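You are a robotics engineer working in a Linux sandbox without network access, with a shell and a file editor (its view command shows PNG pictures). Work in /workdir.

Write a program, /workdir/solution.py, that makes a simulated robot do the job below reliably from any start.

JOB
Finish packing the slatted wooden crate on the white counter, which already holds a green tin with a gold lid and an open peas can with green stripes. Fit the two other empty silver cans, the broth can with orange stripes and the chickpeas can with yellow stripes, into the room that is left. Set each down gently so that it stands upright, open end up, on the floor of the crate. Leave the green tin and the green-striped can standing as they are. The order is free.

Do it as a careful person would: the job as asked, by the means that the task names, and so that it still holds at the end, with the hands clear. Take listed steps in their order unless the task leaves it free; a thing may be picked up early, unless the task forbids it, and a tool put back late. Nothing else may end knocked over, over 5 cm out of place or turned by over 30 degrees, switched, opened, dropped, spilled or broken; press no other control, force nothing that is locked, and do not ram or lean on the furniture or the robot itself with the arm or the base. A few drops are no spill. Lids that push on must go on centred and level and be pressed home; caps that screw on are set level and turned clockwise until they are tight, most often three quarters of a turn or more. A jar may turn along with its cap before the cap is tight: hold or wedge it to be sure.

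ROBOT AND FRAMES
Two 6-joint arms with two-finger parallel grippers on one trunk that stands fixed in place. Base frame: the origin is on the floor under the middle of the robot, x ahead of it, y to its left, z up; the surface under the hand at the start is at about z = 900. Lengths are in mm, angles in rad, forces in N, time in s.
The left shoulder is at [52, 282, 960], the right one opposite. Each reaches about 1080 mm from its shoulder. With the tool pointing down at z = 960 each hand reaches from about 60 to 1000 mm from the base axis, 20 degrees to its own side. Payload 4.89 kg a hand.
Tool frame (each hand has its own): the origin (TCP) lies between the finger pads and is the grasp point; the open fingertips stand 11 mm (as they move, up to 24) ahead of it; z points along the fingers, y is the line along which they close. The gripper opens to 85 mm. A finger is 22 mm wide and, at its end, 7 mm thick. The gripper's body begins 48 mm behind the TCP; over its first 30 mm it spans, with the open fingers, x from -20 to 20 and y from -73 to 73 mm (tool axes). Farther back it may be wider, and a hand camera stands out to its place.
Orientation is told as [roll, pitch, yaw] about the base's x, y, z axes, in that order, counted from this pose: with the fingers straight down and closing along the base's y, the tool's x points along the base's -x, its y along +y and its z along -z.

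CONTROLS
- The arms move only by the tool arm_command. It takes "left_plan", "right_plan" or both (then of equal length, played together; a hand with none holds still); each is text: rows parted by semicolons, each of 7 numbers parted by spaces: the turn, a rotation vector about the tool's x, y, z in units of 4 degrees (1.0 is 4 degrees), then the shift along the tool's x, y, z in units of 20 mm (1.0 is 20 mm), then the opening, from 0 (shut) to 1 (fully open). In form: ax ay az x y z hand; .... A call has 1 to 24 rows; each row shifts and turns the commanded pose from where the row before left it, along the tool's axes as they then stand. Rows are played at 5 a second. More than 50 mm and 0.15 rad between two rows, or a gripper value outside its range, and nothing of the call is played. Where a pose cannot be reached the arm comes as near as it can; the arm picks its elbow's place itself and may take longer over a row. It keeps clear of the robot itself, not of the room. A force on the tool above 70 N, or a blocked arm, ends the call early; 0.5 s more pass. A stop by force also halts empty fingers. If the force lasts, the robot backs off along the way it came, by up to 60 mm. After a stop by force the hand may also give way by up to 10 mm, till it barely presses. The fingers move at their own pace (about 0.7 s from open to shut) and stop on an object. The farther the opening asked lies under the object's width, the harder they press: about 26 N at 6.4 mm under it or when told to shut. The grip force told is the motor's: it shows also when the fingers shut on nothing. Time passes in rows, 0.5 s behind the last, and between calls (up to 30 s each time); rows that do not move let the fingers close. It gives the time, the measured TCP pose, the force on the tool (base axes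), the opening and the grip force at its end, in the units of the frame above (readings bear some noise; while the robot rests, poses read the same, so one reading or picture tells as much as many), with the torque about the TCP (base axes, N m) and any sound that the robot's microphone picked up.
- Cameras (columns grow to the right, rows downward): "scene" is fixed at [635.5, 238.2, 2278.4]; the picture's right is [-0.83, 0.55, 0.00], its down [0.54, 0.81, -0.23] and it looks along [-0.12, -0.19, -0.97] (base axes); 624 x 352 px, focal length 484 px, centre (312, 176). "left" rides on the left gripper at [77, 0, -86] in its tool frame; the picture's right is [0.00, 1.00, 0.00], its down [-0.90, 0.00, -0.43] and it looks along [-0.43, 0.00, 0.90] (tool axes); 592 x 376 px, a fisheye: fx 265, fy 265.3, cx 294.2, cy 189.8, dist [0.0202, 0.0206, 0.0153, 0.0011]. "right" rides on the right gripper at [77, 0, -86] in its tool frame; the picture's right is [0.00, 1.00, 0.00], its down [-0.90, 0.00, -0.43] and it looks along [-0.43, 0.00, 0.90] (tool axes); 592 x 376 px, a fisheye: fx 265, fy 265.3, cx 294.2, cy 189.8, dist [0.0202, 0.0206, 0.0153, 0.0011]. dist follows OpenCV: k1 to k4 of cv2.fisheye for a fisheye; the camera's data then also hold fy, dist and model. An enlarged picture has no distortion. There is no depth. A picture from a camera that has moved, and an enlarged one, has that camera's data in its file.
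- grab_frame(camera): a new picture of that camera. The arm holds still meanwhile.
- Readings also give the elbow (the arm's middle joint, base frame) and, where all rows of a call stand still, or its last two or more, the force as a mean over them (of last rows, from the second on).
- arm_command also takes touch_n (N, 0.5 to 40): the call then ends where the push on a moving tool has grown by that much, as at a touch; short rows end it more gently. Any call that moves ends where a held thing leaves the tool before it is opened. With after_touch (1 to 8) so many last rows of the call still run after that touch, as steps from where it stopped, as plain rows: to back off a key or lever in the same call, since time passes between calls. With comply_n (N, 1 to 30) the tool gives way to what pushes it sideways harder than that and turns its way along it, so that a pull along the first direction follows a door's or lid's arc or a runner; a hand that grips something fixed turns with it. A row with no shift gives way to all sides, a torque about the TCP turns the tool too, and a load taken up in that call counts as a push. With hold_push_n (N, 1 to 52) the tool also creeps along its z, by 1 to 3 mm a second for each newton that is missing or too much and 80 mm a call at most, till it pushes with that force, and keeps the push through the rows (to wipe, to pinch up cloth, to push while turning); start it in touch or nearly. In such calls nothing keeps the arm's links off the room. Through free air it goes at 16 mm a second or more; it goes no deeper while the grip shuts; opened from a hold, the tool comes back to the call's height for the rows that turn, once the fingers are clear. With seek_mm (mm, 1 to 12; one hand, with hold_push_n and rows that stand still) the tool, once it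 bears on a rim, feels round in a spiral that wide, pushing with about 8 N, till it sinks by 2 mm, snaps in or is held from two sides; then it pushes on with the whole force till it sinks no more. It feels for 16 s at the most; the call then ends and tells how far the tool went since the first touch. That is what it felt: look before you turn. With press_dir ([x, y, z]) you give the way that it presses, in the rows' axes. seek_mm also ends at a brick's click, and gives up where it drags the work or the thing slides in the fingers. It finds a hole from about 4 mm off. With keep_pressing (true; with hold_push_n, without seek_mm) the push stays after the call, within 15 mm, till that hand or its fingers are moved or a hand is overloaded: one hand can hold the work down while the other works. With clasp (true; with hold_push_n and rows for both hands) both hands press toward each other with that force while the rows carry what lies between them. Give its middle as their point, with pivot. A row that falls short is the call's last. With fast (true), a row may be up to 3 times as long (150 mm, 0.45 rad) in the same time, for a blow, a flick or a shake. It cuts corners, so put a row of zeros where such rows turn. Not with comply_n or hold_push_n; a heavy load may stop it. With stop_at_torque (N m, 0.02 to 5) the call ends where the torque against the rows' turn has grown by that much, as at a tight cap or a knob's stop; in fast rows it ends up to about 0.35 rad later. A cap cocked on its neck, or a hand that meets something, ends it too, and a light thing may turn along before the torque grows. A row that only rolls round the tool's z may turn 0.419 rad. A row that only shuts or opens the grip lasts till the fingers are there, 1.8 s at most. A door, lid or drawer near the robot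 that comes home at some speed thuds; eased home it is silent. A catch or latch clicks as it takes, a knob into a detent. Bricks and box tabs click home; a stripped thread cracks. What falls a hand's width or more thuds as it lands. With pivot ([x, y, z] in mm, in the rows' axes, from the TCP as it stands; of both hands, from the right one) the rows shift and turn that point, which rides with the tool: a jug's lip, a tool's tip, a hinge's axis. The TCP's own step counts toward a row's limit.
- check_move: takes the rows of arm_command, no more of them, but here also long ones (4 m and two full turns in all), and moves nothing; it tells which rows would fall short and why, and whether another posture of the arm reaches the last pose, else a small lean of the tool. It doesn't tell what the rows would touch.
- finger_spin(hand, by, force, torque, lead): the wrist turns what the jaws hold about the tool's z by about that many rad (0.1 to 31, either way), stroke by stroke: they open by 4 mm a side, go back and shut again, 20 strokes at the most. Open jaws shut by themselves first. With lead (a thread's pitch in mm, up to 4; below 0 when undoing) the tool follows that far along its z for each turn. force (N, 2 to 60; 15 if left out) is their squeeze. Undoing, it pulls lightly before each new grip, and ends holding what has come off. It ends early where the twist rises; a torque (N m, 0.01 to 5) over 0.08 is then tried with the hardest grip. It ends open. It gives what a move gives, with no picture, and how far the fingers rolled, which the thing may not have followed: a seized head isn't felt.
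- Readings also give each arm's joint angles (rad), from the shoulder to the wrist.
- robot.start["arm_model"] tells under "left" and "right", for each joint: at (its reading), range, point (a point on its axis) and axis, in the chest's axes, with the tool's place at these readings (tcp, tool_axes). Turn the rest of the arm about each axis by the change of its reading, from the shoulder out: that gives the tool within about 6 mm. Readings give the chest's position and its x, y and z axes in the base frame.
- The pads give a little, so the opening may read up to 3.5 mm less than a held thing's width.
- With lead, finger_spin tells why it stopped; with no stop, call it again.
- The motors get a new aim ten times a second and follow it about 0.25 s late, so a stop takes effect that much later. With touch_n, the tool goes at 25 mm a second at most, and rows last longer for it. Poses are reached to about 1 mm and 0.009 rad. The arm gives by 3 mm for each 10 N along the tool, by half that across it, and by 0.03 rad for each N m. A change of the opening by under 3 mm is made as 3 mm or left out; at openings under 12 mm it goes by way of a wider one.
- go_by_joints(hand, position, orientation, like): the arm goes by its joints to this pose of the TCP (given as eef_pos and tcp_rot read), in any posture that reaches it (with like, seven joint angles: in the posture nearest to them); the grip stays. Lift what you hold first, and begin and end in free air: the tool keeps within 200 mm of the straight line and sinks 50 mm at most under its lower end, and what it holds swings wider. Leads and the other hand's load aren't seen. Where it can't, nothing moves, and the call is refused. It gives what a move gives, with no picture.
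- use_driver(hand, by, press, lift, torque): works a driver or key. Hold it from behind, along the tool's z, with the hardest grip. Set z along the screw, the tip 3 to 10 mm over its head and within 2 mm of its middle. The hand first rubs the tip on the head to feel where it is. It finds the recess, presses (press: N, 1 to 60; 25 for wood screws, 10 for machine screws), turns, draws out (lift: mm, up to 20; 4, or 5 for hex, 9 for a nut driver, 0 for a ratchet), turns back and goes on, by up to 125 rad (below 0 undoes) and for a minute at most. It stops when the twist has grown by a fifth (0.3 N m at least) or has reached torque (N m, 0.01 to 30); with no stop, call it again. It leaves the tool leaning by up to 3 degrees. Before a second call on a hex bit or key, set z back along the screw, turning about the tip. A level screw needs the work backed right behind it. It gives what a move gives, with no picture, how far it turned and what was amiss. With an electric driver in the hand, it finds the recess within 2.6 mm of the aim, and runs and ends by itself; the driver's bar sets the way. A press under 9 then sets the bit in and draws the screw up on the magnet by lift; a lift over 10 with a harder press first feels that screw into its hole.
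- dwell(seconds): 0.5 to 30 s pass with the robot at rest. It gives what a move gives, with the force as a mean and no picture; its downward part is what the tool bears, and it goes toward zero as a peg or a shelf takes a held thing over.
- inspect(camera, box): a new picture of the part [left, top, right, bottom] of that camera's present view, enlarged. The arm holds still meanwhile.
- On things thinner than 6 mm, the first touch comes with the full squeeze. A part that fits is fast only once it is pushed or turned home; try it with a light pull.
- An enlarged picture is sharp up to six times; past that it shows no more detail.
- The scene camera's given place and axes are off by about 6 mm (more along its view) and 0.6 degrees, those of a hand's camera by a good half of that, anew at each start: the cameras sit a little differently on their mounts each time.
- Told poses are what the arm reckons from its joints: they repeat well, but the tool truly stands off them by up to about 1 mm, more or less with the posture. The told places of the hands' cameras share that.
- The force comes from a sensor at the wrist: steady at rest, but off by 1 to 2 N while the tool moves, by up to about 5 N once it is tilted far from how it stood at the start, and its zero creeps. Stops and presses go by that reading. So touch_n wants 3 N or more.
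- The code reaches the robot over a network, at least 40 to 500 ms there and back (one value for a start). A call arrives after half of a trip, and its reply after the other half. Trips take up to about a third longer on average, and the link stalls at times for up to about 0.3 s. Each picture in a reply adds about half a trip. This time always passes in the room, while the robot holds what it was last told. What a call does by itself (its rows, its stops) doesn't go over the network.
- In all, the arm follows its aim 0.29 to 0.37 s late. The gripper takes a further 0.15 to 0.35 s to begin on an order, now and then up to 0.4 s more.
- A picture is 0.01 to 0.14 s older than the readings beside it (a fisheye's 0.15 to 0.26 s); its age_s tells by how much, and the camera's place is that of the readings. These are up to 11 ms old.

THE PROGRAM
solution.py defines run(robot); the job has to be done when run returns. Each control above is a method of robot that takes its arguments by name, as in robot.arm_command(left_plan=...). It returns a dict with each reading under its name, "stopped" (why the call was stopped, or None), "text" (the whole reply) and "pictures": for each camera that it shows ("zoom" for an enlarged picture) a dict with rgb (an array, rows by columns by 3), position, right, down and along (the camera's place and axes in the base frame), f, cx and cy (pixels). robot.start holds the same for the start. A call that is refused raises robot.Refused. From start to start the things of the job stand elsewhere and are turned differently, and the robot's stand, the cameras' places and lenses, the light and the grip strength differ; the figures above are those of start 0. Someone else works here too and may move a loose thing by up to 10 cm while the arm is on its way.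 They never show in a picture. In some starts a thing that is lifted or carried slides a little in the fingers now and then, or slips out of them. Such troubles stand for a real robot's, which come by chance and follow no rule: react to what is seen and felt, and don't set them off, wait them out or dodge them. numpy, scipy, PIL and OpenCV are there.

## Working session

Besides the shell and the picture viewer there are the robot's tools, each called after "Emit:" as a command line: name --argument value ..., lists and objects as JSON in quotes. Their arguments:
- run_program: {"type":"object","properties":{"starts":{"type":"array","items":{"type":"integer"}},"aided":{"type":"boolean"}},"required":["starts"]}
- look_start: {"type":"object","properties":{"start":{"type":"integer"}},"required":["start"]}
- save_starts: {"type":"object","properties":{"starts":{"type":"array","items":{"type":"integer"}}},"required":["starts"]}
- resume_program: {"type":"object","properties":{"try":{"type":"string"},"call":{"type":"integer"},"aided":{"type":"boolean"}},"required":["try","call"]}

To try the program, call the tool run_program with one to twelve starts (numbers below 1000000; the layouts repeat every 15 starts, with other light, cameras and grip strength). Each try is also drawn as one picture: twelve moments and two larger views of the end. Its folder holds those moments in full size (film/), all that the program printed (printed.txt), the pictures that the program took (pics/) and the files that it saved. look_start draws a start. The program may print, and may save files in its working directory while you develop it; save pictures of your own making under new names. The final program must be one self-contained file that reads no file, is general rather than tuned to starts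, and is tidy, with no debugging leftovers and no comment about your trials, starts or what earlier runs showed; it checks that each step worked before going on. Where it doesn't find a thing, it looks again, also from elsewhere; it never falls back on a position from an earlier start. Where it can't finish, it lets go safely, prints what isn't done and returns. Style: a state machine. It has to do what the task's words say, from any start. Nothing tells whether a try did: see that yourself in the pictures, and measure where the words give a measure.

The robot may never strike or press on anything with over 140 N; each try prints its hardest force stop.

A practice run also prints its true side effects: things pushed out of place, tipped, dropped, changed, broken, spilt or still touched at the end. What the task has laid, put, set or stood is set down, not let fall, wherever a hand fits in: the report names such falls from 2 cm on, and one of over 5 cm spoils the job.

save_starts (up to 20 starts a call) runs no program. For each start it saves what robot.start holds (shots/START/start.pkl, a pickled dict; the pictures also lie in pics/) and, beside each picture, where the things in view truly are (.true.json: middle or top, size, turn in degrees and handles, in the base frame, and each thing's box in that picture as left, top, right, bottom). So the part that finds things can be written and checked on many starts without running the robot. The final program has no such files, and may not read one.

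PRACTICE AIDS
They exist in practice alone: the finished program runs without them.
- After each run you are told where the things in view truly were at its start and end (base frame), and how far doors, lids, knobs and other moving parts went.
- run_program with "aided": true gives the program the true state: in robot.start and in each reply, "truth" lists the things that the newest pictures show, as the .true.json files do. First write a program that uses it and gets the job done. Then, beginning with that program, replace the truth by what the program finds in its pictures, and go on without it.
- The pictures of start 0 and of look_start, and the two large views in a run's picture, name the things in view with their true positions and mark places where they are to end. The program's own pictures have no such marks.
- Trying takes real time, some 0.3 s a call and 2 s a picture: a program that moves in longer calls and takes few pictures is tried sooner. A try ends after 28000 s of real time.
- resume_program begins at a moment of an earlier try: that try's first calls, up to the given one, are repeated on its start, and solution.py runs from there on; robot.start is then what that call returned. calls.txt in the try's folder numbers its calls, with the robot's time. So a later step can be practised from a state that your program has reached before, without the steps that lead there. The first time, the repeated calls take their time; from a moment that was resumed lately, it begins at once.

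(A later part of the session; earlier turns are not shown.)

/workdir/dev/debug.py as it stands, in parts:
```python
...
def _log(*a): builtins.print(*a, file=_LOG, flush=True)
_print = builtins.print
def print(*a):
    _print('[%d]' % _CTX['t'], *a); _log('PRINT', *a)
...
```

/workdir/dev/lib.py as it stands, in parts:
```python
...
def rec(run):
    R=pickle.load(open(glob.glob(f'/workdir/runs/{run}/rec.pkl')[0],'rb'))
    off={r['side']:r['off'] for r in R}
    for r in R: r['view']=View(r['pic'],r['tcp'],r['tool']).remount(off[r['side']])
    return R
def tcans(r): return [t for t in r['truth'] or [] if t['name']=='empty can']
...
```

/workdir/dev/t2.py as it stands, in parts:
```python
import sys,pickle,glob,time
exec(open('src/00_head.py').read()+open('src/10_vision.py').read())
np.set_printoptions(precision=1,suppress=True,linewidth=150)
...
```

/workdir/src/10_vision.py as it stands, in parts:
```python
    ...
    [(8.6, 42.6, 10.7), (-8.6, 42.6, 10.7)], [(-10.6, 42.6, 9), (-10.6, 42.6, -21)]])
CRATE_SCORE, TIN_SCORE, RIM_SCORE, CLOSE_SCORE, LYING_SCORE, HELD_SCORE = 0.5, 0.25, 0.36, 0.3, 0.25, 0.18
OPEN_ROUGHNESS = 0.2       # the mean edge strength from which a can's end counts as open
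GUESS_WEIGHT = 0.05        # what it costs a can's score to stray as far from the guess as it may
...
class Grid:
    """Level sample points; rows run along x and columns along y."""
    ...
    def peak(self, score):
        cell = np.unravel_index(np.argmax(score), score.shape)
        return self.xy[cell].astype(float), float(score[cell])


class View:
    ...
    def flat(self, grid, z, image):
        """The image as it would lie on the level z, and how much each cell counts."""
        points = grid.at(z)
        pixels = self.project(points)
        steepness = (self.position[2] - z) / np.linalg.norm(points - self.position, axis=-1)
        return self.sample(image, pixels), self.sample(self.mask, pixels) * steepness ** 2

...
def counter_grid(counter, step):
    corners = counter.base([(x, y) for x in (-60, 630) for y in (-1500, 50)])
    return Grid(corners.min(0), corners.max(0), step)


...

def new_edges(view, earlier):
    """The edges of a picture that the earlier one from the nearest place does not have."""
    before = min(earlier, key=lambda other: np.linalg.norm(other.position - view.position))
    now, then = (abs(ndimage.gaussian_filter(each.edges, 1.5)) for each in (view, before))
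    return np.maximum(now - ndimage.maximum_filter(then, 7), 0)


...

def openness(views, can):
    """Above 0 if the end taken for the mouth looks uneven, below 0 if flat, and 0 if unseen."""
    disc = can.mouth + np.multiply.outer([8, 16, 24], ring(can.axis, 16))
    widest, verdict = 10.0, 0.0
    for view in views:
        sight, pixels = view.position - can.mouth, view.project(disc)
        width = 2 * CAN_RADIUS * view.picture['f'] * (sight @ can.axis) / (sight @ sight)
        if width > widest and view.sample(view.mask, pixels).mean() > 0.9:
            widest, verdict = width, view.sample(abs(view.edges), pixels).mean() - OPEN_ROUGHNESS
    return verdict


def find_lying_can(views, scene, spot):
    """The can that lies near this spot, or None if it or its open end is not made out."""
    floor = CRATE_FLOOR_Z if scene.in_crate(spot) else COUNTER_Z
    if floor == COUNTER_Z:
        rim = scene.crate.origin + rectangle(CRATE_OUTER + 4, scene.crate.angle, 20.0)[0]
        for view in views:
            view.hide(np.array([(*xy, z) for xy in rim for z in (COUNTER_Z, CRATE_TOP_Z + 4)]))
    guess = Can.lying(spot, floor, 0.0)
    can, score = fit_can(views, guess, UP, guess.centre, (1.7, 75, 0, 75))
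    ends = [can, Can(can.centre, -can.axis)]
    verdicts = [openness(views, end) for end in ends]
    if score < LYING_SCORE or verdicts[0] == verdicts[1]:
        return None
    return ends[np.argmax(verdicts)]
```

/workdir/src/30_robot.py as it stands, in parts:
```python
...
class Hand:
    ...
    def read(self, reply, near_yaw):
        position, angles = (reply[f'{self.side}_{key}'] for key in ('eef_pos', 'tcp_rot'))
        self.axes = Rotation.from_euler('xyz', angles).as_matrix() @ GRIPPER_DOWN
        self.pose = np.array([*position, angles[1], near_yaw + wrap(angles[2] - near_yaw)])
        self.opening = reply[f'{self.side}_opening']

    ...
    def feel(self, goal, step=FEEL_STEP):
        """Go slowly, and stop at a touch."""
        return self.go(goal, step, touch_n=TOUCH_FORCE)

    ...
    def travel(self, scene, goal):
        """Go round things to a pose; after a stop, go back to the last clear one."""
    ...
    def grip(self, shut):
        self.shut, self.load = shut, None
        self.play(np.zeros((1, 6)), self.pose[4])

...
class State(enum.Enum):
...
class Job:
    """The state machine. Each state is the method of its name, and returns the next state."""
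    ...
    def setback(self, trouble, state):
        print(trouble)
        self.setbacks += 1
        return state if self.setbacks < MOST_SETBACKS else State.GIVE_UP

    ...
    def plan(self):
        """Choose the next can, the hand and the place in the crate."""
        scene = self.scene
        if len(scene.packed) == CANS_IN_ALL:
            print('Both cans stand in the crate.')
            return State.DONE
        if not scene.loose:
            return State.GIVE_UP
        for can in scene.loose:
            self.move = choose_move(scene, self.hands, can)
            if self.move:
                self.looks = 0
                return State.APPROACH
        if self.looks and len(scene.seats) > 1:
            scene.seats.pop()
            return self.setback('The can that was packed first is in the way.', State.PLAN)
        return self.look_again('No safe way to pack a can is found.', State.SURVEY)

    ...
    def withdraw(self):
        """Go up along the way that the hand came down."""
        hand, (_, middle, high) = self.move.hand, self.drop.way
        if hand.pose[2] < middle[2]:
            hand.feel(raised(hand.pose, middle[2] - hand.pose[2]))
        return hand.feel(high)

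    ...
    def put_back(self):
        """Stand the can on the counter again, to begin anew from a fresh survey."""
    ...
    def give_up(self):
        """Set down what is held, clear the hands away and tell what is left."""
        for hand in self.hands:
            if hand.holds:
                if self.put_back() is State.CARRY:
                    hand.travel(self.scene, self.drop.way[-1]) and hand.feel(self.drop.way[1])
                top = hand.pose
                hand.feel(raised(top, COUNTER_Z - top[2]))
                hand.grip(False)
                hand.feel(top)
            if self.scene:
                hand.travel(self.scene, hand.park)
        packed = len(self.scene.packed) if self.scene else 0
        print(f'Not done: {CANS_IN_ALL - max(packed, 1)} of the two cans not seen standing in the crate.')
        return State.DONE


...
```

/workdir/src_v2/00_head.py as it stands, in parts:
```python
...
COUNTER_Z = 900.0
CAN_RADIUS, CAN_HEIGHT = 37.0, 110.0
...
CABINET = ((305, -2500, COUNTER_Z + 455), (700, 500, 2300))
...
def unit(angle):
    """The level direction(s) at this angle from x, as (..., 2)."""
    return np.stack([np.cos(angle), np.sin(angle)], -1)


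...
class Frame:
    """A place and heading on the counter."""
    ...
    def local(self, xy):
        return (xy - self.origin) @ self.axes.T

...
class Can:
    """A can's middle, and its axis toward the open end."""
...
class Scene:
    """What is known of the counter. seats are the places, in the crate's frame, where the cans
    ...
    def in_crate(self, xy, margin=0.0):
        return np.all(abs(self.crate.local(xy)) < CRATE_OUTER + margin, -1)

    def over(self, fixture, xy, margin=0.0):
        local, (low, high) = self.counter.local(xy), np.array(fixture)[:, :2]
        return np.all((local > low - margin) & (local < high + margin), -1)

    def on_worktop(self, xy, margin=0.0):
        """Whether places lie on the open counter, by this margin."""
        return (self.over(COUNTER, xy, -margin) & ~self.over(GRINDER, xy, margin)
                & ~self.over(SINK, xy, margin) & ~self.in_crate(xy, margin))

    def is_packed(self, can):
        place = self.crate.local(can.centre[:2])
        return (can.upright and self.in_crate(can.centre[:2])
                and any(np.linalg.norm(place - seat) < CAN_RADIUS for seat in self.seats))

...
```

```bash
cd /workdir; python3 - <<'E'
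import re
p='src/10_vision.py'; s=open(p).read()
a=s.index('def new_edges'); b=s.index('def openness')
s=s[:a]+'''def new_edges(view, before):
    """The edges of a picture that an earlier one from the same place does not have."""
    now, then = (abs(ndimage.gaussian_filter(each.edges, 1.5)) for each in (view, before))
    return np.maximum(now - ndimage.maximum_filter(then, 7), 0)


def find_change(views, earlier, scene):
    """Where something new lies on the counter since the earlier pictures, or None."""
    grid = counter_grid(scene.counter, 4.0)
    change, weights = np.zeros((2, *grid.xy.shape[:2]))
    for view, before in itertools.product(views, earlier):
        if np.linalg.norm(view.position - before.position) < 10:
            new, weight = view.flat(grid, COUNTER_Z + CAN_RADIUS, new_edges(view, before))
            change, weights = change + new * weight, weights + weight
    for can in scene.cans:
        change[np.linalg.norm(grid.xy - can.centre[:2], axis=-1) < CAN_RADIUS + 15] = 0
    change = ndimage.gaussian_filter(change / (weights + 0.3), 25 / grid.step)
    spot, amount = grid.peak(change * scene.has_room(grid.xy))
    return spot if amount > LEAST_CHANGE else None


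'''+s[b:]
s=s.replace('''    if score < LYING_SCORE or verdicts[0] == verdicts[1]:
''','''    if score < LYING_SCORE or verdicts[0] == verdicts[1] or not scene.has_room(can.centre[:2]):
''')
s=s.replace('''CRATE_SCORE, TIN_SCORE, RIM_SCORE, CLOSE_SCORE, LYING_SCORE, HELD_SCORE = 0.5, 0.25, 0.36, 0.3, 0.25, 0.18
OPEN_ROUGHNESS = 0.2       #''','''# The least scores at which a thing counts as seen.
CRATE_SCORE, TIN_SCORE, RIM_SCORE = 0.5, 0.25, 0.36
CLOSE_SCORE, LYING_SCORE, HELD_SCORE = 0.3, 0.27, 0.18
LEAST_CHANGE = 0.0         # the mean strength of new edges from which the counter counts as changed
OPEN_ROUGHNESS = 0.35      #''')
open(p,'w').write(s)
p='src/00_head.py'; s=open(p).read()
s=s.replace('''    def is_packed(self, can):''','''    def has_room(self, xy):
        """Whether a can could come to rest at these places, on the counter or in the crate."""
        return self.on_worktop(xy, CAN_RADIUS / 2) | self.in_crate(xy, -CAN_RADIUS)

    def is_packed(self, can):''')
open(p,'w').write(s)
E
cat > dev/tc.py <<'E'
# change amounts in surveys after a drop
exec(open('/workdir/dev/lib.py').read())
import re
_peak=Grid.peak
for run in sys.argv[1:]:
    R=rec(run); steps=sorted({r['step'] for r in R if r['state']=='survey'})
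    log=open(f'/workdir/runs/{run}/log.txt').read()
    m=re.findall(r'origin=array\(\[(.*?)\]\), angle=(?:np.float64\()?([-\d.e]+)',log)
    sc=Scene(*[Frame(np.array(eval(a)),float(b)) for a,b in m[2:4]])
    earlier=[]; n=0
    for st in steps:
        rs=[r for r in R if r['step']==st]; V=[r['view'] for r in rs]
        T={tuple(t['centre']):t['tilt'] for r in rs for t in tcans(r)}
        sc.cans=[Can(np.array(c)) for c,t in T.items() if t<10 and c[2]>900]
        if len(sc.cans)>=3: earlier=V; continue
        out=[]
        Grid.peak=lambda s,x:(out.append(_peak(s,x)),out[-1])[1]
        find_change(V,earlier,sc); Grid.peak=_peak
        n+=1
        if n<7: print(run[-2:],st,len(V),out[0][0],'%.3f'%out[0][1],[c for c,t in T.items() if t>10][:1])
E
python3 dev/tc.py 015_start75 015_start76 015_start81 015_start82 015_start96 015_start97 015_start98 015_start99
```

```text
75 7 6 [ 744. -210.] 0.161 [(744.0, -189.0, 937.0)]
75 15 6 [ 748. -210.] 0.159 [(744.0, -189.0, 937.0)]
75 18 8 [ 744. -218.] 0.148 [(744.0, -189.0, 937.0)]
75 27 6 [ 744. -210.] 0.164 [(744.0, -189.0, 937.0)]
75 30 8 [ 744. -214.] 0.151 [(744.0, -189.0, 937.0)]
75 39 6 [ 744. -210.] 0.164 [(744.0, -189.0, 937.0)]
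76 7 6 [ 620. -474.] 0.393 [(624.0, -470.0, 936.0)]
76 15 6 [ 624. -470.] 0.389 [(624.0, -470.0, 936.0)]
81 7 6 [740. 418.] 0.220 [(727.0, 392.0, 936.0)]
81 15 6 [744. 418.] 0.226 [(727.0, 392.0, 936.0)]
81 18 8 [740. 422.] 0.223 [(727.0, 392.0, 936.0)]
81 20 8 [744. 422.] 0.220 [(727.0, 392.0, 936.0)]
81 29 6 [744. 418.] 0.230 [(727.0, 392.0, 936.0)]
81 32 8 [740. 422.] 0.225 [(727.0, 392.0, 936.0)]
82 14 6 [544.   2.] 0.401 [(527.0, -6.0, 936.0)]
97 7 6 [ 696. -302.] 0.187 [(687.0, -295.0, 948.0)]
97 15 6 [ 696. -302.] 0.188 [(687.0, -295.0, 948.0)]
97 18 8 [ 696. -298.] 0.196 [(687.0, -295.0, 948.0)]
97 27 6 [ 700. -302.] 0.197 [(687.0, -295.0, 948.0)]
97 30 8 [ 692. -298.] 0.192 [(687.0, -295.0, 948.0)]
97 39 6 [ 696. -302.] 0.183 [(687.0, -295.0, 948.0)]
98 7 6 [1074.8 -240.6] 0.027 [(49.0, 455.0, 36.0)]
98 9 8 [810.8 271.4] 0.026 [(49.0, 454.0, 36.0)]
98 11 8 [1050.8 -376.6] 0.021 [(49.0, 454.0, 36.0)]
98 19 6 [638.8  -8.6] 0.071 [(49.0, 454.0, 36.0)]
98 21 8 [646.8  -8.6] 0.051 [(49.0, 454.0, 36.0)]
98 23 8 [646.8  -8.6] 0.059 [(49.0, 454.0, 36.0)]
99 7 6 [ 544. -310.] 0.417 [(552.0, -308.0, 936.0)]
99 15 6 [ 544. -310.] 0.417 [(552.0, -308.0, 936.0)]
```

```bash
cd /workdir; python3 - <<'E'
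def sub(p, *pairs):
    s=open(p).read()
    for a,b in pairs:
        assert s.count(a)==1,(p,a)
        s=s.replace(a,b)
    open(p,'w').write(s)
sub('src/10_vision.py',('LEAST_CHANGE = 0.0         #','LEAST_CHANGE = 0.09        #'))
sub('src/00_head.py',('''    def is_packed(self, can):
        place = self.crate.local(can.centre[:2])
        return (can.upright and self.in_crate(can.centre[:2])
                and any(np.linalg.norm(place - seat) < CAN_RADIUS for seat in self.seats))
''','''    def stands_at(self, can, seat):
        return can.upright and np.linalg.norm(self.crate.local(can.centre[:2]) - seat) < CAN_RADIUS

    def is_packed(self, can):
        return self.in_crate(can.centre[:2]) and any(self.stands_at(can, seat) for seat in self.seats)
'''))
sub('src/30_robot.py',('''        if not scene.loose:
            return State.GIVE_UP
        for can in scene.loose:
            self.move = choose_move(scene, self.hands, can)
            if self.move:
                self.looks = 0
                return State.APPROACH
        if self.looks and len(scene.seats) > 1:
            scene.seats.pop()
            return self.setback('The can that was packed first is in the way.', State.PLAN)
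''','''        cans = scene.loose
        if not cans:
            return State.GIVE_UP
        if self.looks and len(scene.seats) == 2 and all(can.upright for can in cans):
            # The can that was packed first may be in the other one's way; it is moved once at most.
            cans += [can for can in scene.packed if scene.stands_at(can, scene.seats[1])]
        for can in cans:
            self.move = choose_move(scene, self.hands, can)
            if self.move:
                self.looks = 0
                return State.APPROACH
'''),
('''                if self.put_back() is State.CARRY:
                    hand.travel(self.scene, self.drop.way[-1]) and hand.feel(self.drop.way[1])
''','''                if self.put_back() is State.CARRY and hand.travel(self.scene, self.drop.way[-1]):
                    hand.feel(self.drop.way[1])
'''))
E
cat > dev/inject2.py <<'E'

# ---- development: faults by turns, to practise the other recoveries
_F = dict(kind=None, n=0, plans=0)
_orient = Job.orient
def _orient2(self):
    _F['kind'] = 'ABCDE'[int(self.robot.start['pictures']['scene']['rgb'].sum()) % 5]
    _F['kind'] = _KINDS[int(round(self.robot.start['left_eef_pos'][0] * 10)) % len(_KINDS)]
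    _log('FAULT', _F['kind']); _print('fault', _F['kind'])
    return _orient(self)
Job.orient = _orient2
_KINDS = ['AB', 'CD', 'AD', 'CB', 'E']
_set_down = Job.set_down
def _set_down2(self):
    hand = self.move.hand
    if 'A' in _F['kind'] and not _F.get('A'):      # let it fall the last 2 cm
        _F['A'] = 1
        hand.feel(self.drop.way[1]); load = hand.load; hand.grip(False); hand.load = load
    if 'E' in _F['kind'] and not _F.get('E'):      # pretend that it met something
        _F['E'] = 1
        hand.feel(self.drop.way[1]); self.withdraw()
        return self.setback('pretended touch', State.PUT_BACK)
    return _set_down(self)
Job.set_down = _set_down2
_survey = Job.survey
def _survey2(self):
    r = _survey(self)
    for k, d in (('B', 45), ('D', 100)):            # the can is not where it was seen
        if k in _F['kind'] and not _F.get(k) and r is State.PLAN:
            _F[k] = 1
            for c in self.scene.loose:
                for a in np.arange(0, 6.28, 0.7) + 2:
                    xy = c.centre[:2] + d * unit(a)
                    if self.scene.on_worktop(xy, 60) and not self.scene.over(CABINET, xy, 40):
                        c.centre[:2] = xy; break
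    return r
Job.survey = _survey2
_choose = choose_move
def choose_move(scene, hands, can):
    if 'C' in _F['kind'] and len(scene.seats) == 2 and not scene.is_packed(can):   # no way for the second can
        return None
    return _choose(scene, hands, can)
E
./build.sh dev dev/inject2.py; python3 dev/tf.py 011 2>&1 | tail -12
```

```text
1384 solution.py
011_start56 set_down p-0.2 [ 0.3 -1.3 -0.7] tilt 1/1 s 0.32
011_start57 grasp p0.0 [ 1.5 -2.  -2. ] tilt 1/0 s 0.27
011_start57 grasp p-0.0 [ 0.5  0.8 -1.1] tilt 0/0 s 0.33
011_start58 grasp p0.3 [1.3 1.3 1.6] tilt 0/0 s 0.30
011_start61 grasp p-0.0 [-0.5 -0.8  0.6] tilt 0/0 s 0.26
011_start61 set_down p0.0 [-0.9 -1.2  3.3] tilt 0/1 s 0.33
011_start61 set_down p0.4 [ 2.8 -4.1  1.4] tilt 3/2 s 0.41
011_start62 grasp p-0.0 [-0.3 -0.9  0. ] tilt 0/0 s 0.29
011_start62 set_down p0.0 [-0.7  0.2 -0.6] tilt 1/1 s 0.30
011_start62 set_down p0.0 [-0.1 -0.3 -1.4] tilt 1/1 s 0.30
approach 23 rms [1.25 0.   0.  ] mean [1.09 0.   0.  ] score [0.38 0.43 0.5 ] false 0.19504692737661009
held 117 rms [1.76 1.8  0.89] mean [ 1.53 -0.    0.29] score [0.21 0.3  0.42] false 0.0
```

Emit:
run_program --starts '[100,101,102,103,104,105,106,109]' --aided true

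```text
start 100: the program ran to its end; ended at 313 s after 158 calls; force stops 0; side effects: none; picture: runs/016_start100/film.png
truly, at the start (base frame, mm): empty can middle [706.0, -335.0, 955.0], turned -106.0 degrees; crate top [819.0, -50.0, 912.0], turned -90.0 degrees; empty can middle [731.0, 205.0, 955.0], turned -53.0 degrees; empty can middle [769.0, 70.0, 967.0], turned -90.0 degrees; tea tin middle [864.0, 65.0, 969.0], turned -90.0 degrees; tin lid middle [864.0, 65.0, 1024.0], turned -90.0 degrees
truly, at the end (base frame, mm): empty can middle [860.0, -129.0, 967.0], turned -70.0 degrees; crate top [819.0, -50.0, 912.0], turned -90.0 degrees; empty can middle [789.0, -60.0, 967.0], turned 72.0 degrees; empty can middle [769.0, 70.0, 967.0], turned -90.0 degrees; tea tin middle [864.0, 65.0, 969.0], turned -90.0 degrees
truly, parts that move: cutlery top drawer slides from 0 (shut) to 400 (open) mm: 0 at the start, 0 to 0 on the way, 0 at the end; left cafe curtain slides from 0 (shut) to 300 (open) mm: 0 at the start, 0 to 0 on the way, 0 at the end; tea drawer slides from 0 (shut) to 400 (open) mm: 0 at the start, 0 to 0 on the way, 0 at the end; grinder switch turns from -28 (shut) to 28 (open) degrees: -28 at the start, -28 to -28 on the way, -28 at the end
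fault AD
[54] The can is no longer there.
[118] The can has slipped out of the fingers.
[312] Both cans stand in the crate.

start 101: the program ran to its end; ended at 265 s after 137 calls; force stops 0; side effects: none; picture: runs/016_start101/film.png
truly, at the start (base frame, mm): empty can middle [728.0, -221.0, 955.0], turned -17.0 degrees; crate top [660.0, 47.0, 912.0], turned -90.0 degrees; empty can middle [598.0, 315.0, 955.0], turned -90.0 degrees; empty can middle [610.0, 167.0, 967.0], turned -90.0 degrees; tea tin middle [705.0, 162.0, 969.0], turned -90.0 degrees; tin lid middle [705.0, 162.0, 1024.0], turned -90.0 degrees; slatted crate middle [660.0, 47.0, 970.0], turned -90.0 degrees; cutlery top drawer middle [674.0, -185.0, 754.0], slid to 0.0 (shut 0.0, open 400.0)
truly, at the end (base frame, mm): empty can middle [660.0, -59.0, 967.0], turned -3.0 degrees; crate top [660.0, 47.0, 912.0], turned -90.0 degrees; empty can middle [660.0, 50.0, 967.0], turned -90.0 degrees; empty can middle [610.0, 167.0, 967.0], turned -90.0 degrees; tea tin middle [705.0, 162.0, 969.0], turned -90.0 degrees
truly, parts that move: cutlery top drawer slides from 0 (shut) to 400 (open) mm: 0 at the start, 0 to 0 on the way, 0 at the end; tea drawer slides from 0 (shut) to 400 (open) mm: 0 at the start, 0 to 0 on the way, 0 at the end; grinder switch turns from -28 (shut) to 28 (open) degrees: -28 at the start, -28 to -28 on the way, -28 at the end; left cafe curtain slides from 0 (shut) to 300 (open) mm: 0 at the start, 0 to 0 on the way, 0 at the end
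fault E
[84] pretended touch
[265] Both cans stand in the crate.

start 102: the program ran to its end; ended at 256 s after 125 calls; force stops 0; side effects: none; picture: runs/016_start102/film.png
truly, at the start (base frame, mm): empty can middle [648.0, -286.0, 955.0], turned 47.0 degrees; crate top [616.0, 50.0, 912.0], turned -90.0 degrees; empty can middle [516.0, 372.0, 955.0], turned -178.0 degrees; empty can middle [566.0, 170.0, 967.0], turned -90.0 degrees; tea tin middle [661.0, 165.0, 969.0], turned -90.0 degrees; tin lid middle [661.0, 165.0, 1024.0], turned -90.0 degrees; slatted crate middle [616.0, 50.0, 970.0], turned -90.0 degrees
truly, at the end (base frame, mm): empty can middle [616.0, -53.0, 967.0], turned 47.0 degrees; crate top [616.0, 50.0, 912.0], turned -90.0 degrees; empty can middle [615.0, 56.0, 967.0], turned 174.0 degrees; empty can middle [566.0, 170.0, 967.0], turned -90.0 degrees; tea tin middle [661.0, 165.0, 969.0], turned -90.0 degrees
truly, parts that move: tea drawer slides from 0 (shut) to 400 (open) mm: 0 at the start, 0 to 0 on the way, 0 at the end; grinder switch turns from -28 (shut) to 28 (open) degrees: -28 at the start, -28 to -28 on the way, -28 at the end; cutlery top drawer slides from 0 (shut) to 400 (open) mm: 0 at the start, 0 to 0 on the way, 0 at the end
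fault AB
[54] The can has been moved.
[92] The can has slipped out of the fingers.
[256] Both cans stand in the crate.

start 103: the program ran to its end; ended at 280 s after 139 calls; force stops 0; side effects: none; picture: runs/016_start103/film.png
truly, at the start (base frame, mm): empty can middle [504.0, -165.0, 955.0], turned -168.0 degrees; crate top [610.0, 81.0, 912.0], turned -90.0 degrees; empty can middle [722.0, 358.0, 955.0], turned 126.0 degrees; empty can middle [560.0, 201.0, 967.0], turned -90.0 degrees; tea tin middle [655.0, 196.0, 969.0], turned -90.0 degrees; tin lid middle [655.0, 196.0, 1024.0], turned -90.0 degrees; slatted crate middle [610.0, 81.0, 970.0], turned -90.0 degrees; dosing cup middle [750.0, 545.0, 939.0], turned -90.0 degrees; coffee grinder middle [780.0, 545.0, 988.0], turned -90.0 degrees; grinder switch middle [820.0, 484.0, 954.0], turned to -28.0 degrees (shut -28.0, open 28.0)
truly, at the end (base frame, mm): empty can middle [609.0, 85.0, 967.0], turned -156.0 degrees; crate top [610.0, 81.0, 912.0], turned -90.0 degrees; empty can middle [610.0, -24.0, 967.0], turned 64.0 degrees; empty can middle [560.0, 201.0, 967.0], turned -90.0 degrees; tea tin middle [655.0, 196.0, 969.0], turned -90.0 degrees
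truly, parts that move: grinder switch turns from -28 (shut) to 28 (open) degrees: -28 at the start, -28 to -28 on the way, -28 at the end; left cafe curtain slides from 0 (shut) to 300 (open) mm: 0 at the start, 0 to 0 on the way, 0 at the end; cutlery top drawer slides from 0 (shut) to 400 (open) mm: 0 at the start, 0 to 0 on the way, 0 at the end; tea drawer slides from 0 (shut) to 400 (open) mm: 0 at the start, 0 to 0 on the way, 0 at the end
fault AD
[51] The can is no longer there.
[110] The can has slipped out of the fingers.
[279] Both cans stand in the crate.

start 104: the program ran to its end; ended at 363 s after 156 calls; force stops 0; side effects: none; picture: runs/016_start104/film.png
truly, at the start (base frame, mm): empty can middle [698.0, -249.0, 955.0], turned 145.0 degrees; crate top [876.0, 0.0, 912.0], turned -90.0 degrees; empty can middle [757.0, 278.0, 955.0], turned -103.0 degrees; empty can middle [826.0, 120.0, 967.0], turned -90.0 degrees; tea tin middle [921.0, 115.0, 969.0], turned -90.0 degrees; cutlery top drawer middle [724.0, -185.0, 754.0], slid to 0.0 (shut 0.0, open 400.0); slatted crate middle [876.0, 0.0, 970.0], turned -90.0 degrees
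truly, at the end (base frame, mm): empty can middle [915.0, -88.0, 967.0], turned 146.0 degrees; crate top [876.0, 0.0, 912.0], turned -90.0 degrees; empty can middle [848.0, -24.0, 967.0], turned -179.0 degrees; empty can middle [826.0, 120.0, 967.0], turned -90.0 degrees; tea tin middle [921.0, 115.0, 969.0], turned -90.0 degrees
truly, parts that move: cutlery top drawer slides from 0 (shut) to 400 (open) mm: 0 at the start, 0 to 0 on the way, 0 at the end; left cafe curtain slides from 0 (shut) to 300 (open) mm: 0 at the start, 0 to 0 on the way, 0 at the end; grinder switch turns from -28 (shut) to 28 (open) degrees: -28 at the start, -28 to -28 on the way, -28 at the end; tea drawer slides from 0 (shut) to 400 (open) mm: 0 at the start, 0 to 0 on the way, 0 at the end
fault CB
[65] The can has been moved.
[151] No safe way to pack a can is found.
[362] Both cans stand in the crate.

start 105: the program ran to its end; ended at 324 s after 144 calls; force stops 0; side effects: none; picture: runs/016_start105/film.png
truly, at the start (base frame, mm): empty can middle [668.0, -305.0, 955.0], turned -47.0 degrees; crate top [660.0, 41.0, 912.0], turned -90.0 degrees; empty can middle [546.0, 343.0, 955.0], turned 47.0 degrees; empty can middle [610.0, 161.0, 967.0], turned -90.0 degrees; tea tin middle [705.0, 156.0, 969.0], turned -90.0 degrees; tin lid middle [705.0, 156.0, 1024.0], turned -90.0 degrees; slatted crate middle [660.0, 41.0, 970.0], turned -90.0 degrees; cutlery top drawer middle [674.0, -185.0, 754.0], slid to 0.0 (shut 0.0, open 400.0)
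truly, at the end (base frame, mm): empty can middle [659.0, -65.0, 967.0], turned -46.0 degrees; crate top [660.0, 41.0, 912.0], turned -90.0 degrees; empty can middle [660.0, 48.0, 967.0], turned 48.0 degrees; empty can middle [610.0, 161.0, 967.0], turned -90.0 degrees; tea tin middle [705.0, 156.0, 969.0], turned -90.0 degrees
truly, parts that move: cutlery top drawer slides from 0 (shut) to 400 (open) mm: 0 at the start, 0 to 0 on the way, 0 at the end; tea drawer slides from 0 (shut) to 400 (open) mm: 0 at the start, 0 to 0 on the way, 0 at the end; grinder switch turns from -28 (shut) to 28 (open) degrees: -28 at the start, -28 to -28 on the way, -28 at the end; coffee maker lid turns from 0 (shut) to 95 (open) degrees: -0 at the start, -0 to -0 on the way, -0 at the end
fault CB
[60] The can has been moved.
[133] No safe way to pack a can is found.
[323] Both cans stand in the crate.

start 106: the program ran to its end; ended at 321 s after 146 calls; force stops 0; side effects: none; picture: runs/016_start106/film.png
truly, at the start (base frame, mm): empty can middle [615.0, -365.0, 955.0], turned -103.0 degrees; crate top [660.0, 11.0, 912.0], turned -90.0 degrees; empty can middle [771.0, 262.0, 955.0], turned -144.0 degrees; empty can middle [610.0, 131.0, 967.0], turned -90.0 degrees; tea tin middle [705.0, 126.0, 969.0], turned -90.0 degrees; tin lid middle [705.0, 126.0, 1024.0], turned -90.0 degrees; slatted crate middle [660.0, 11.0, 970.0], turned -90.0 degrees
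truly, at the end (base frame, mm): empty can middle [660.0, -93.0, 967.0], turned -104.0 degrees; crate top [660.0, 11.0, 912.0], turned -90.0 degrees; empty can middle [659.0, 15.0, 967.0], turned -175.0 degrees; empty can middle [610.0, 131.0, 967.0], turned -90.0 degrees; tea tin middle [705.0, 126.0, 969.0], turned -90.0 degrees
truly, parts that move: cutlery top drawer slides from 0 (shut) to 400 (open) mm: 0 at the start, 0 to 0 on the way, 0 at the end; tea drawer slides from 0 (shut) to 400 (open) mm: 0 at the start, 0 to 0 on the way, 0 at the end; grinder switch turns from -28 (shut) to 28 (open) degrees: -28 at the start, -28 to -28 on the way, -28 at the end; coffee maker lid turns from 0 (shut) to 95 (open) degrees: -0 at the start, -0 to -0 on the way, -0 at the end
fault CB
[60] The can has been moved.
[129] No safe way to pack a can is found.
[319] Both cans stand in the crate.

start 109: the program ran to its end; ended at 419 s after 217 calls; force stops 0; side effects: none; picture: runs/016_start109/film.png
truly, at the start (base frame, mm): empty can middle [635.0, -170.0, 955.0], turned -57.0 degrees; crate top [859.0, 50.0, 912.0], turned -90.0 degrees; empty can middle [609.0, 289.0, 955.0], turned 169.0 degrees; empty can middle [809.0, 170.0, 967.0], turned -90.0 degrees; tea tin middle [904.0, 165.0, 969.0], turned -90.0 degrees; tin lid middle [904.0, 165.0, 1024.0], turned -90.0 degrees; slatted crate middle [859.0, 50.0, 970.0], turned -90.0 degrees
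truly, at the end (base frame, mm): empty can middle [846.0, 38.0, 967.0], turned -56.0 degrees; crate top [859.0, 50.0, 912.0], turned -90.0 degrees; empty can middle [899.0, -31.0, 967.0], turned 154.0 degrees; empty can middle [809.0, 170.0, 967.0], turned -90.0 degrees; tea tin middle [904.0, 165.0, 969.0], turned -90.0 degrees
truly, parts that move: left cafe curtain slides from 0 (shut) to 300 (open) mm: 0 at the start, 0 to 0 on the way, 0 at the end; tea drawer slides from 0 (shut) to 400 (open) mm: 0 at the start, 0 to 0 on the way, 0 at the end; grinder switch turns from -28 (shut) to 28 (open) degrees: -28 at the start, -28 to -28 on the way, -28 at the end; cutlery top drawer slides from 0 (shut) to 400 (open) mm: 0 at the start, 0 to 0 on the way, 0 at the end
fault CB
[49] The can has been moved.
[115] No safe way to pack a can is found.
[142] A can is not seen.
[298] The can met something on its way down.
[419] Both cans stand in the crate.
```

```bash
cd /workdir; awk '/^(ORIENT|SURVEY|SEARCH)/{q=1} /^(PLAN|APPROACH|GRASP|CARRY|SET_DOWN|RELEASE|PUT_BACK)/{q=0} {if(!q || /^[A-Z]/ || /scene/) print}' runs/016_start109/log.txt | sed -e 's/cam in tool.*//' -e 's/array//g' -e 's/np.float64//g' -e 's/Frame(origin=//g' | grep -v cpu | cut -c1-330 | sed -n '1,140p' | grep -v TEXT | awk 'NR>8' | cut -c1-260 | head -125
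```

```text
  #27 t 49.9 left 9 rows  [592.7, 332.3, 1046.7] [0.009, -0.6, 0.526] op 85.3 f [-1.2, -1.2, 0.6]  
  look 12 left [([635.0, -170.0, 955.0], 0), ([609.0, 289.0, 955.0], 0), ([809.0, 170.0, 967.0], 0)] 
PRINT The can has been moved.
PLAN
  move left [609.67 288.38 985.64  -0.6    0.52] gap 10 drop [918.71  37.22] [ 918.71   37.22  997.64   -0.6     0.52  787.89  -38.31 1157.64   -0.6     0.52]
APPROACH
  #29 t 54.6 left 2 rows  [609.4, 288.9, 1047.4] [0.007, -0.601, 0.517] op 85.3 f [-0.7, -1.3, 0.7]  
  look 13 left [([635.0, -170.0, 955.0], 0), ([609.0, 289.0, 955.0], 0), ([809.0, 170.0, 967.0], 0)] 
GRASP
  #31 t 55.6 left 1 rows  [609.4, 288.9, 1047.6] [-0.009, -0.604, 0.526] op 85.3 f [-1.0, -1.4, 0.8]  
  #32 t 58.9 left 13 rows 4.0 [609.3, 289.1, 986.1] [-0.001, -0.595, 0.522] op 85.3 f [-0.5, -1.2, 0.8]  
  look 14 left [([635.0, -170.0, 955.0], 0), ([609.0, 289.0, 955.0], 0), ([809.0, 170.0, 967.0], 0)] 
  #34 t 61.3 left 1 rows  [609.3, 289.1, 986.4] [-0.001, -0.595, 0.522] op 71.6 f [-1.2, -1.1, 4.1]  
  #35 t 64.6 left 13 rows 4.0 [609.0, 289.6, 1047.2] [-0.001, -0.595, 0.522] op 71.6 f [-0.8, -1.5, 0.0]  
CARRY
  look 15 left [([635.0, -170.0, 955.0], 0), ([609.0, 289.0, 1016.0], 0), ([809.0, 170.0, 967.0], 0)] 
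  #37 t 68.8 left 13 rows  [720.3, 69.7, 1179.3] [-0.003, -0.581, 0.532] op 71.6 f [-0.8, -1.0, 0.1]  
  #38 t 70.7 left 6 rows  [794.0, -34.9, 1158.0] [0.007, -0.585, 0.52] op 71.6 f [-1.2, -1.0, 0.1]  
  look 16 left [([635.0, -170.0, 955.0], 0), ([793.0, -35.0, 1126.0], 1), ([809.0, 170.0, 967.0], 0)] 
  load Can(centre=([18.36,  0.69, 25.42]), axis=([-0.55,  0.  , -0.84])) [918.71  37.22] 7.3613778179136915
SET_DOWN
  #40 t 74.7 left 14 rows 4.0 [837.2, -10.4, 1110.5] [-0.003, -0.587, 0.518] op 71.6 f [-1.3, -0.9, 0.5]  
  #41 t 78.2 left 14 rows 4.0 [880.0, 15.5, 1063.1] [0.004, -0.58, 0.526] op 71.6 f [-1.1, -1.4, 0.2]  
  #42 t 81.7 left 13 rows 4.0 [920.3, 37.2, 1019.3] [-0.004, -0.576, 0.518] op 71.6 f [-1.1, -1.4, -0.4]  
  look 17 left [([635.0, -170.0, 955.0], 0), ([919.0, 36.0, 987.0], 1), ([809.0, 170.0, 967.0], 0)] 
  #44 t 83.7 left 4 rows 4.0 [920.6, 37.1, 1004.9] [0.001, -0.58, 0.517] op 71.6 f [-0.6, -0.9, 0.4]  
  #45 t 86.3 left 14 rows 4.0 [920.5, 37.2, 999.1] [0.0, -0.585, 0.517] op 71.6 f [-0.7, -1.1, 1.1] stopped in row 10 (left hand): the force on the tool changed by as much as was asked; the commanded pose now lies on the row's line, as far along as the tool go
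  look 18 left [([635.0, -170.0, 955.0], 0), ([920.0, 37.0, 967.0], 1), ([809.0, 170.0, 967.0], 0)] 
  load Can(centre=([17.2 ,  0.69, 26.17]), axis=([-0.55,  0.  , -0.84])) [918.71  37.22] 7.3613778179136915
RELEASE
  #47 t 88.1 left 1 rows  [920.6, 37.2, 999.2] [0.007, -0.578, 0.515] op 85.3 f [-1.0, -1.0, 0.7]  
  #48 t 89.8 left 5 rows 4.0 [920.1, 37.1, 1019.9] [-0.009, -0.579, 0.522] op 85.3 f [-0.6, -0.9, 0.1]  
  #49 t 93.3 left 14 rows 4.0 [877.4, 12.5, 1068.3] [0.007, -0.576, 0.513] op 85.3 f [-0.8, -1.1, 0.3]  
  #50 t 96.7 left 14 rows 4.0 [834.1, -11.5, 1114.7] [-0.009, -0.58, 0.531] op 85.3 f [-1.0, -0.9, -0.1]  
  #51 t 100.0 left 13 rows 4.0 [793.9, -36.1, 1158.3] [0.0, -0.585, 0.525] op 85.3 f [-0.9, -1.0, 0.1]  
SURVEY
  scene ([465.3 , 690.16]), angle=(-0.008726646259971648)) ([860.71,  49.72]), angle=(1.5707963267948966)) [905.71 163.72] [(([808.71, 167.72, 967.  ]), ([0., 0., 1.])), (([919.71,  34.72, 967.  ]), ([0., 0., 1.])), (([ 632.21, -177.78,  955.  ]), ([0., 0., 1.
PLAN
PRINT No safe way to pack a can is found.
SURVEY
  scene ([465.3 , 690.16]), angle=(-0.008726646259971648)) ([864.71,  49.22]), angle=(1.5707963267948966)) [900.71 160.22] [(([810.71, 167.22, 967.  ]), ([0., 0., 1.])), (([ 634.71, -172.78,  955.  ]), ([0., 0., 1.]))] [([-0.6,  1.2,  0.6]), ([0. , 1.2, 6.9])]
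SEARCH
PRINT A can is not seen.
  scene ([465.3 , 690.16]), angle=(-0.008726646259971648)) ([864.71,  49.22]), angle=(1.5707963267948966)) [900.71 160.22] [(([810.71, 167.22, 967.  ]), ([0., 0., 1.])), (([ 634.71, -172.78,  955.  ]), ([0., 0., 1.]))] [([-0.6,  1.2,  0.6]), ([0. , 1.2, 6.9])]
SURVEY
  scene ([465.3 , 690.16]), angle=(-0.008726646259971648)) ([861.71,  45.22]), angle=(1.5707963267948966)) [904.71 165.22] [(([809.71, 168.22, 967.  ]), ([0., 0., 1.])), (([919.71,  35.22, 967.  ]), ([0., 0., 1.])), (([ 634.71, -172.78,  955.  ]), ([0., 0., 1.
PLAN
  move left [919.71  35.22 997.64   0.6   -2.88] gap 12 drop [902.21 -30.28] [ 902.21  -30.28  997.64    0.6    -3.14  798.36  -30.28 1157.64    0.6    -3.14]
APPROACH
  #96 t 182.1 left 12 rows  [628.0, 261.3, 1188.9] [-0.007, 0.202, -1.44] op 85.3 f [0.2, -0.7, -0.1]  
  #97 t 185.2 left 12 rows  [836.7, 50.1, 1081.4] [-0.005, 0.6, -2.878] op 85.3 f [-1.0, -1.2, 0.7]  
  #98 t 187.3 left 3 rows  [920.3, 34.5, 1060.1] [0.009, 0.599, -2.88] op 85.3 f [-0.6, -1.6, 0.4]  
  look 41 left [([635.0, -170.0, 955.0], 0), ([919.0, 36.0, 967.0], 0), ([809.0, 170.0, 967.0], 0)] 
GRASP
  #100 t 188.3 left 1 rows  [920.5, 35.6, 1059.3] [-0.004, 0.602, -2.876] op 85.3 f [-1.1, -1.2, 0.8]  
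  #101 t 191.6 left 13 rows 4.0 [919.8, 35.6, 997.8] [-0.004, 0.604, -2.887] op 85.3 f [-0.3, -1.3, 0.7]  
  look 42 left [([635.0, -170.0, 955.0], 0), ([919.0, 36.0, 967.0], 0), ([809.0, 170.0, 967.0], 0)] 
  #103 t 193.8 left 1 rows  [919.8, 35.3, 998.8] [0.002, 0.602, -2.883] op 73.3 f [-0.1, -2.0, 3.1]  
  #104 t 197.1 left 13 rows 4.0 [919.0, 35.2, 1059.1] [0.004, 0.602, -2.881] op 73.3 f [-1.1, -1.2, -0.2]  
CARRY
  look 43 left [([635.0, -170.0, 955.0], 0), ([919.0, 35.0, 1027.0], 0), ([809.0, 170.0, 967.0], 0)] 
  #106 t 199.2 left 5 rows  [831.2, -9.3, 1102.7] [0.0, 0.596, -3.133] op 73.3 f [-0.6, -1.3, 0.5]  
  #107 t 200.4 left 3 rows  [809.4, -30.8, 1147.4] [0.0, 0.597, -3.142] op 73.3 f [-0.6, -1.4, 0.0]  
  #108 t 201.3 left 1 rows  [797.7, -30.9, 1156.4] [0.0, 0.604, -3.142] op 73.3 f [-0.6, -1.7, 0.2]  
  look 44 left [([635.0, -170.0, 955.0], 0), ([798.0, -31.0, 1125.0], 0), ([809.0, 170.0, 967.0], 0)] 
  load Can(centre=([-16.85,   0.  ,  24.63]), axis=([ 0.56,  0.  , -0.83])) [902.21 -30.28] 14.5
SET_DOWN
  #110 t 206.0 left 18 rows 4.0 [851.0, -30.7, 1086.1] [0.0, 0.606, -3.142] op 73.3 f [-1.1, -1.2, 0.4]  
  #111 t 210.2 left 17 rows 4.0 [901.0, -30.5, 1018.3] [0.0, 0.597, 3.142] op 73.3 f [-0.9, -1.0, 0.1]  
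  look 45 left [([635.0, -170.0, 955.0], 0), ([901.0, -31.0, 987.0], 0), ([809.0, 170.0, 967.0], 0)] 
  #113 t 212.1 left 4 rows 4.0 [900.9, -30.4, 1003.1] [0.0, 0.597, 3.142] op 73.3 f [-0.9, -1.2, 0.5]  
  #114 t 214.5 left 14 rows 4.0 [900.0, -30.2, 998.8] [0.002, 0.602, -3.141] op 73.3 f [-1.0, -1.0, 1.2] stopped in row 9 (left hand): the force on the tool changed by as much as was asked; the commanded pose now lies on the row's line, as far along as the too
  look 46 left [([635.0, -170.0, 955.0], 0), ([900.0, -31.0, 967.0], 0), ([809.0, 170.0, 967.0], 0)] 
  load Can(centre=([-17.3 ,   0.8 ,  25.28]), axis=([ 0.56,  0.  , -0.83])) [902.21 -30.28] 14.5
RELEASE
  #116 t 216.2 left 1 rows  [900.1, -30.3, 998.8] [0.0, 0.593, -3.142] op 84.8 f [-0.9, -0.9, 0.7]  
  #117 t 217.8 left 5 rows 4.0 [900.1, -30.4, 1018.7] [0.0, 0.593, -3.142] op 84.8 f [-0.9, -1.4, -0.2]  
  #118 t 223.0 left 18 rows 4.0 [848.3, -30.1, 1089.2] [0.0, 0.593, -3.142] op 84.8 f [-0.6, -1.0, 0.4]  
  #119 t 227.1 left 17 rows 4.0 [798.1, -30.4, 1156.2] [-0.007, 0.6, 3.136] op 84.8 f [-1.0, -1.1, 0.4]  
SURVEY
  scene ([465.3 , 690.16]), angle=(-0.008726646259971648)) ([864.71,  45.22]), angle=(1.5707963267948966)) [908.71 166.22] [(([810.71, 168.22, 967.  ]), ([0., 0., 1.])), (([900.71, -32.78, 967.  ]), ([0., 0., 1.])), (([ 632.21, -175.28,  955.  ]), ([0., 0., 1.
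PLAN
  move right [ 632.21 -175.28  983.49    0.5     2.88] gap 11 drop [851.21  37.22] [ 851.21   37.22  995.49    0.5     2.88  807.52   48.93 1155.49    0.5     2.88]
APPROACH
  #135 t 261.7 right 12 rows  [529.6, -316.5, 1166.7] [0.007, 0.162, 1.496] op 85.3 f [-0.3, -0.6, 0.6]  
  #136 t 264.5 right 11 rows  [631.5, -175.7, 1045.5] [0.003, 0.499, 2.89] op 85.3 f [-0.5, -0.7, 0.8]  
  look 53 right [([635.0, -170.0, 955.0], 0), ([899.0, -31.0, 967.0], 0), ([809.0, 170.0, 967.0], 0)] 
GRASP
  #138 t 265.8 right 2 rows  [636.2, -169.4, 1045.1] [0.004, 0.499, 2.878] op 85.3 f [0.0, -0.4, 0.2]  
  #139 t 269.1 right 13 rows 4.0 [637.7, -169.5, 983.7] [0.002, 0.501, 2.878] op 85.3 f [-0.4, -0.1, 0.2]  
  look 54 right [([635.0, -170.0, 955.0], 0), ([899.0, -31.0, 967.0], 0), ([809.0, 170.0, 967.0], 0)] 
  #141 t 271.4 right 1 rows  [637.7, -169.5, 983.7] [0.002, 0.501, 2.878] op 72.0 f [-0.7, -0.1, 0.6]  
  #142 t 274.7 right 13 rows 4.0 [636.8, -169.9, 1045.3] [0.002, 0.499, 2.878] op 72.0 f [0.5, -1.0, -0.2]  
CARRY
  look 55 right [([635.0, -169.0, 1017.0], 0), ([899.0, -31.0, 967.0], 0), ([809.0, 170.0, 967.0], 0)] 
  #144 t 277.9 right 8 rows  [701.6, -59.8, 1155.6] [-0.002, 0.422, -3.135] op 72.0 f [0.0, -1.0, -0.7]  
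  #145 t 279.9 right 7 rows  [799.4, 36.8, 1149.9] [0.0, 0.421, 3.138] op 72.0 f [0.3, 0.1, -0.9]  
  look 56 right [([795.0, 37.0, 1121.0], 5), ([899.0, -31.0, 967.0], 0), ([809.0, 170.0, 967.0], 0)] 
  load Can(centre=([-8.81,  0.  , 18.97]), axis=([ 0.42, -0.  , -0.91])) [837.71  37.22] 5.82984171700592
SET_DOWN
  #147 t 284.1 right 15 rows 4.0 [819.0, 36.7, 1077.4] [0.0, 0.412, -3.136] op 72.0 f [0.1, -0.7, 0.4]  
  #148 t 287.5 right 14 rows 4.0 [836.4, 37.7, 1011.4] [0.0, 0.421, 3.138] op 72.0 f [0.3, -0.5, -0.4]  
  look 57 right [([832.0, 38.0, 983.0], 5), ([899.0, -31.0, 967.0], 0), ([809.0, 170.0, 967.0], 0)] 
  #150 t 289.6 right 5 rows 4.0 [837.0, 37.3, 998.3] [0.0, 0.421, 3.138] op 72.0 f [0.1, -0.5, 0.8] stopped in row 5 (right hand): the force on the tool changed by as much as was asked; the commanded pose now lies on the row's line, as far along as the tool go
  look 58 right [([833.0, 38.0, 970.0], 4), ([899.0, -31.0, 967.0], 0), ([809.0, 170.0, 967.0], 0)] 
  #152 t 291.4 right 3 rows 4.0 [836.8, 37.1, 1011.2] [0.0, 0.421, 3.138] op 72.0 f [0.0, -0.9, -0.7]  
  #153 t 295.1 right 15 rows 4.0 [817.8, 38.1, 1083.3] [0.0, 0.421, 3.138] op 72.0 f [0.0, -0.3, -0.5]  
  #154 t 298.6 right 14 rows 4.0 [800.5, 36.7, 1149.8] [0.0, 0.412, -3.136] op 72.0 f [0.5, -0.8, 0.1]  
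PRINT The can met something on its way down.
  load Can(centre=([-4.85,  0.  , 14.49]), axis=([ 0.41, -0.  , -0.91])) [837.71  37.22] 5.82984171700592
PUT_BACK
CARRY
  look 59 right [([796.0, 37.0, 1122.0], 5), ([899.0, -31.0, 967.0], 0), ([809.0, 170.0, 967.0], 0)] 
  #156 t 303.2 right 12 rows  [635.2, -168.8, 1143.6] [0.002, 0.415, 2.876] op 72.0 f [-0.1, -0.4, 0.2]  
  look 60 right [([631.0, -167.0, 1115.0], 5), ([899.0, -31.0, 967.0], 0), ([809.0, 170.0, 967.0], 0)] 
  load Can(centre=([-6.96,  0.  , 15.07]), axis=([ 0.42, -0.  , -0.91])) [ 636.62 -169.77] 25.0
SET_DOWN
  #158 t 307.6 right 16 rows 4.0 [637.1, -168.4, 1065.5] [0.0, 0.422, 2.876] op 72.0 f [-0.2, 0.1, 0.2]  
  #159 t 311.2 right 15 rows 4.0 [636.2, -169.6, 991.8] [0.002, 0.413, 2.885] op 72.0 f [-0.3, -0.6, 0.0]  
  look 61 right [([632.0, -168.0, 963.0], 5), ([899.0, -31.0, 967.0], 0), ([809.0, 170.0, 967.0], 0)] 
  #161 t 313.1 right 3 rows 4.0 [636.6, -169.7, 986.2] [0.002, 0.415, 2.885] op 72.0 f [0.6, -0.1, 0.6] stopped in row 3 (right hand): the force on the tool changed by as much as was asked; the commanded pose now lies on the row's line, as far along as the too
  look 62 right [([632.0, -168.0, 958.0], 5), ([899.0, -31.0, 967.0], 0), ([809.0, 170.0, 967.0], 0)] 
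  load Can(centre=([-9.65, -0.7 , 20.83]), axis=([ 0.42, -0.  , -0.91])) [ 636.62 -169.77] 25.0
RELEASE
  #163 t 314.8 right 1 rows  [636.6, -169.7, 986.2] [0.002, 0.415, 2.885] op 85.3 f [0.4, -0.1, 0.0]  
```

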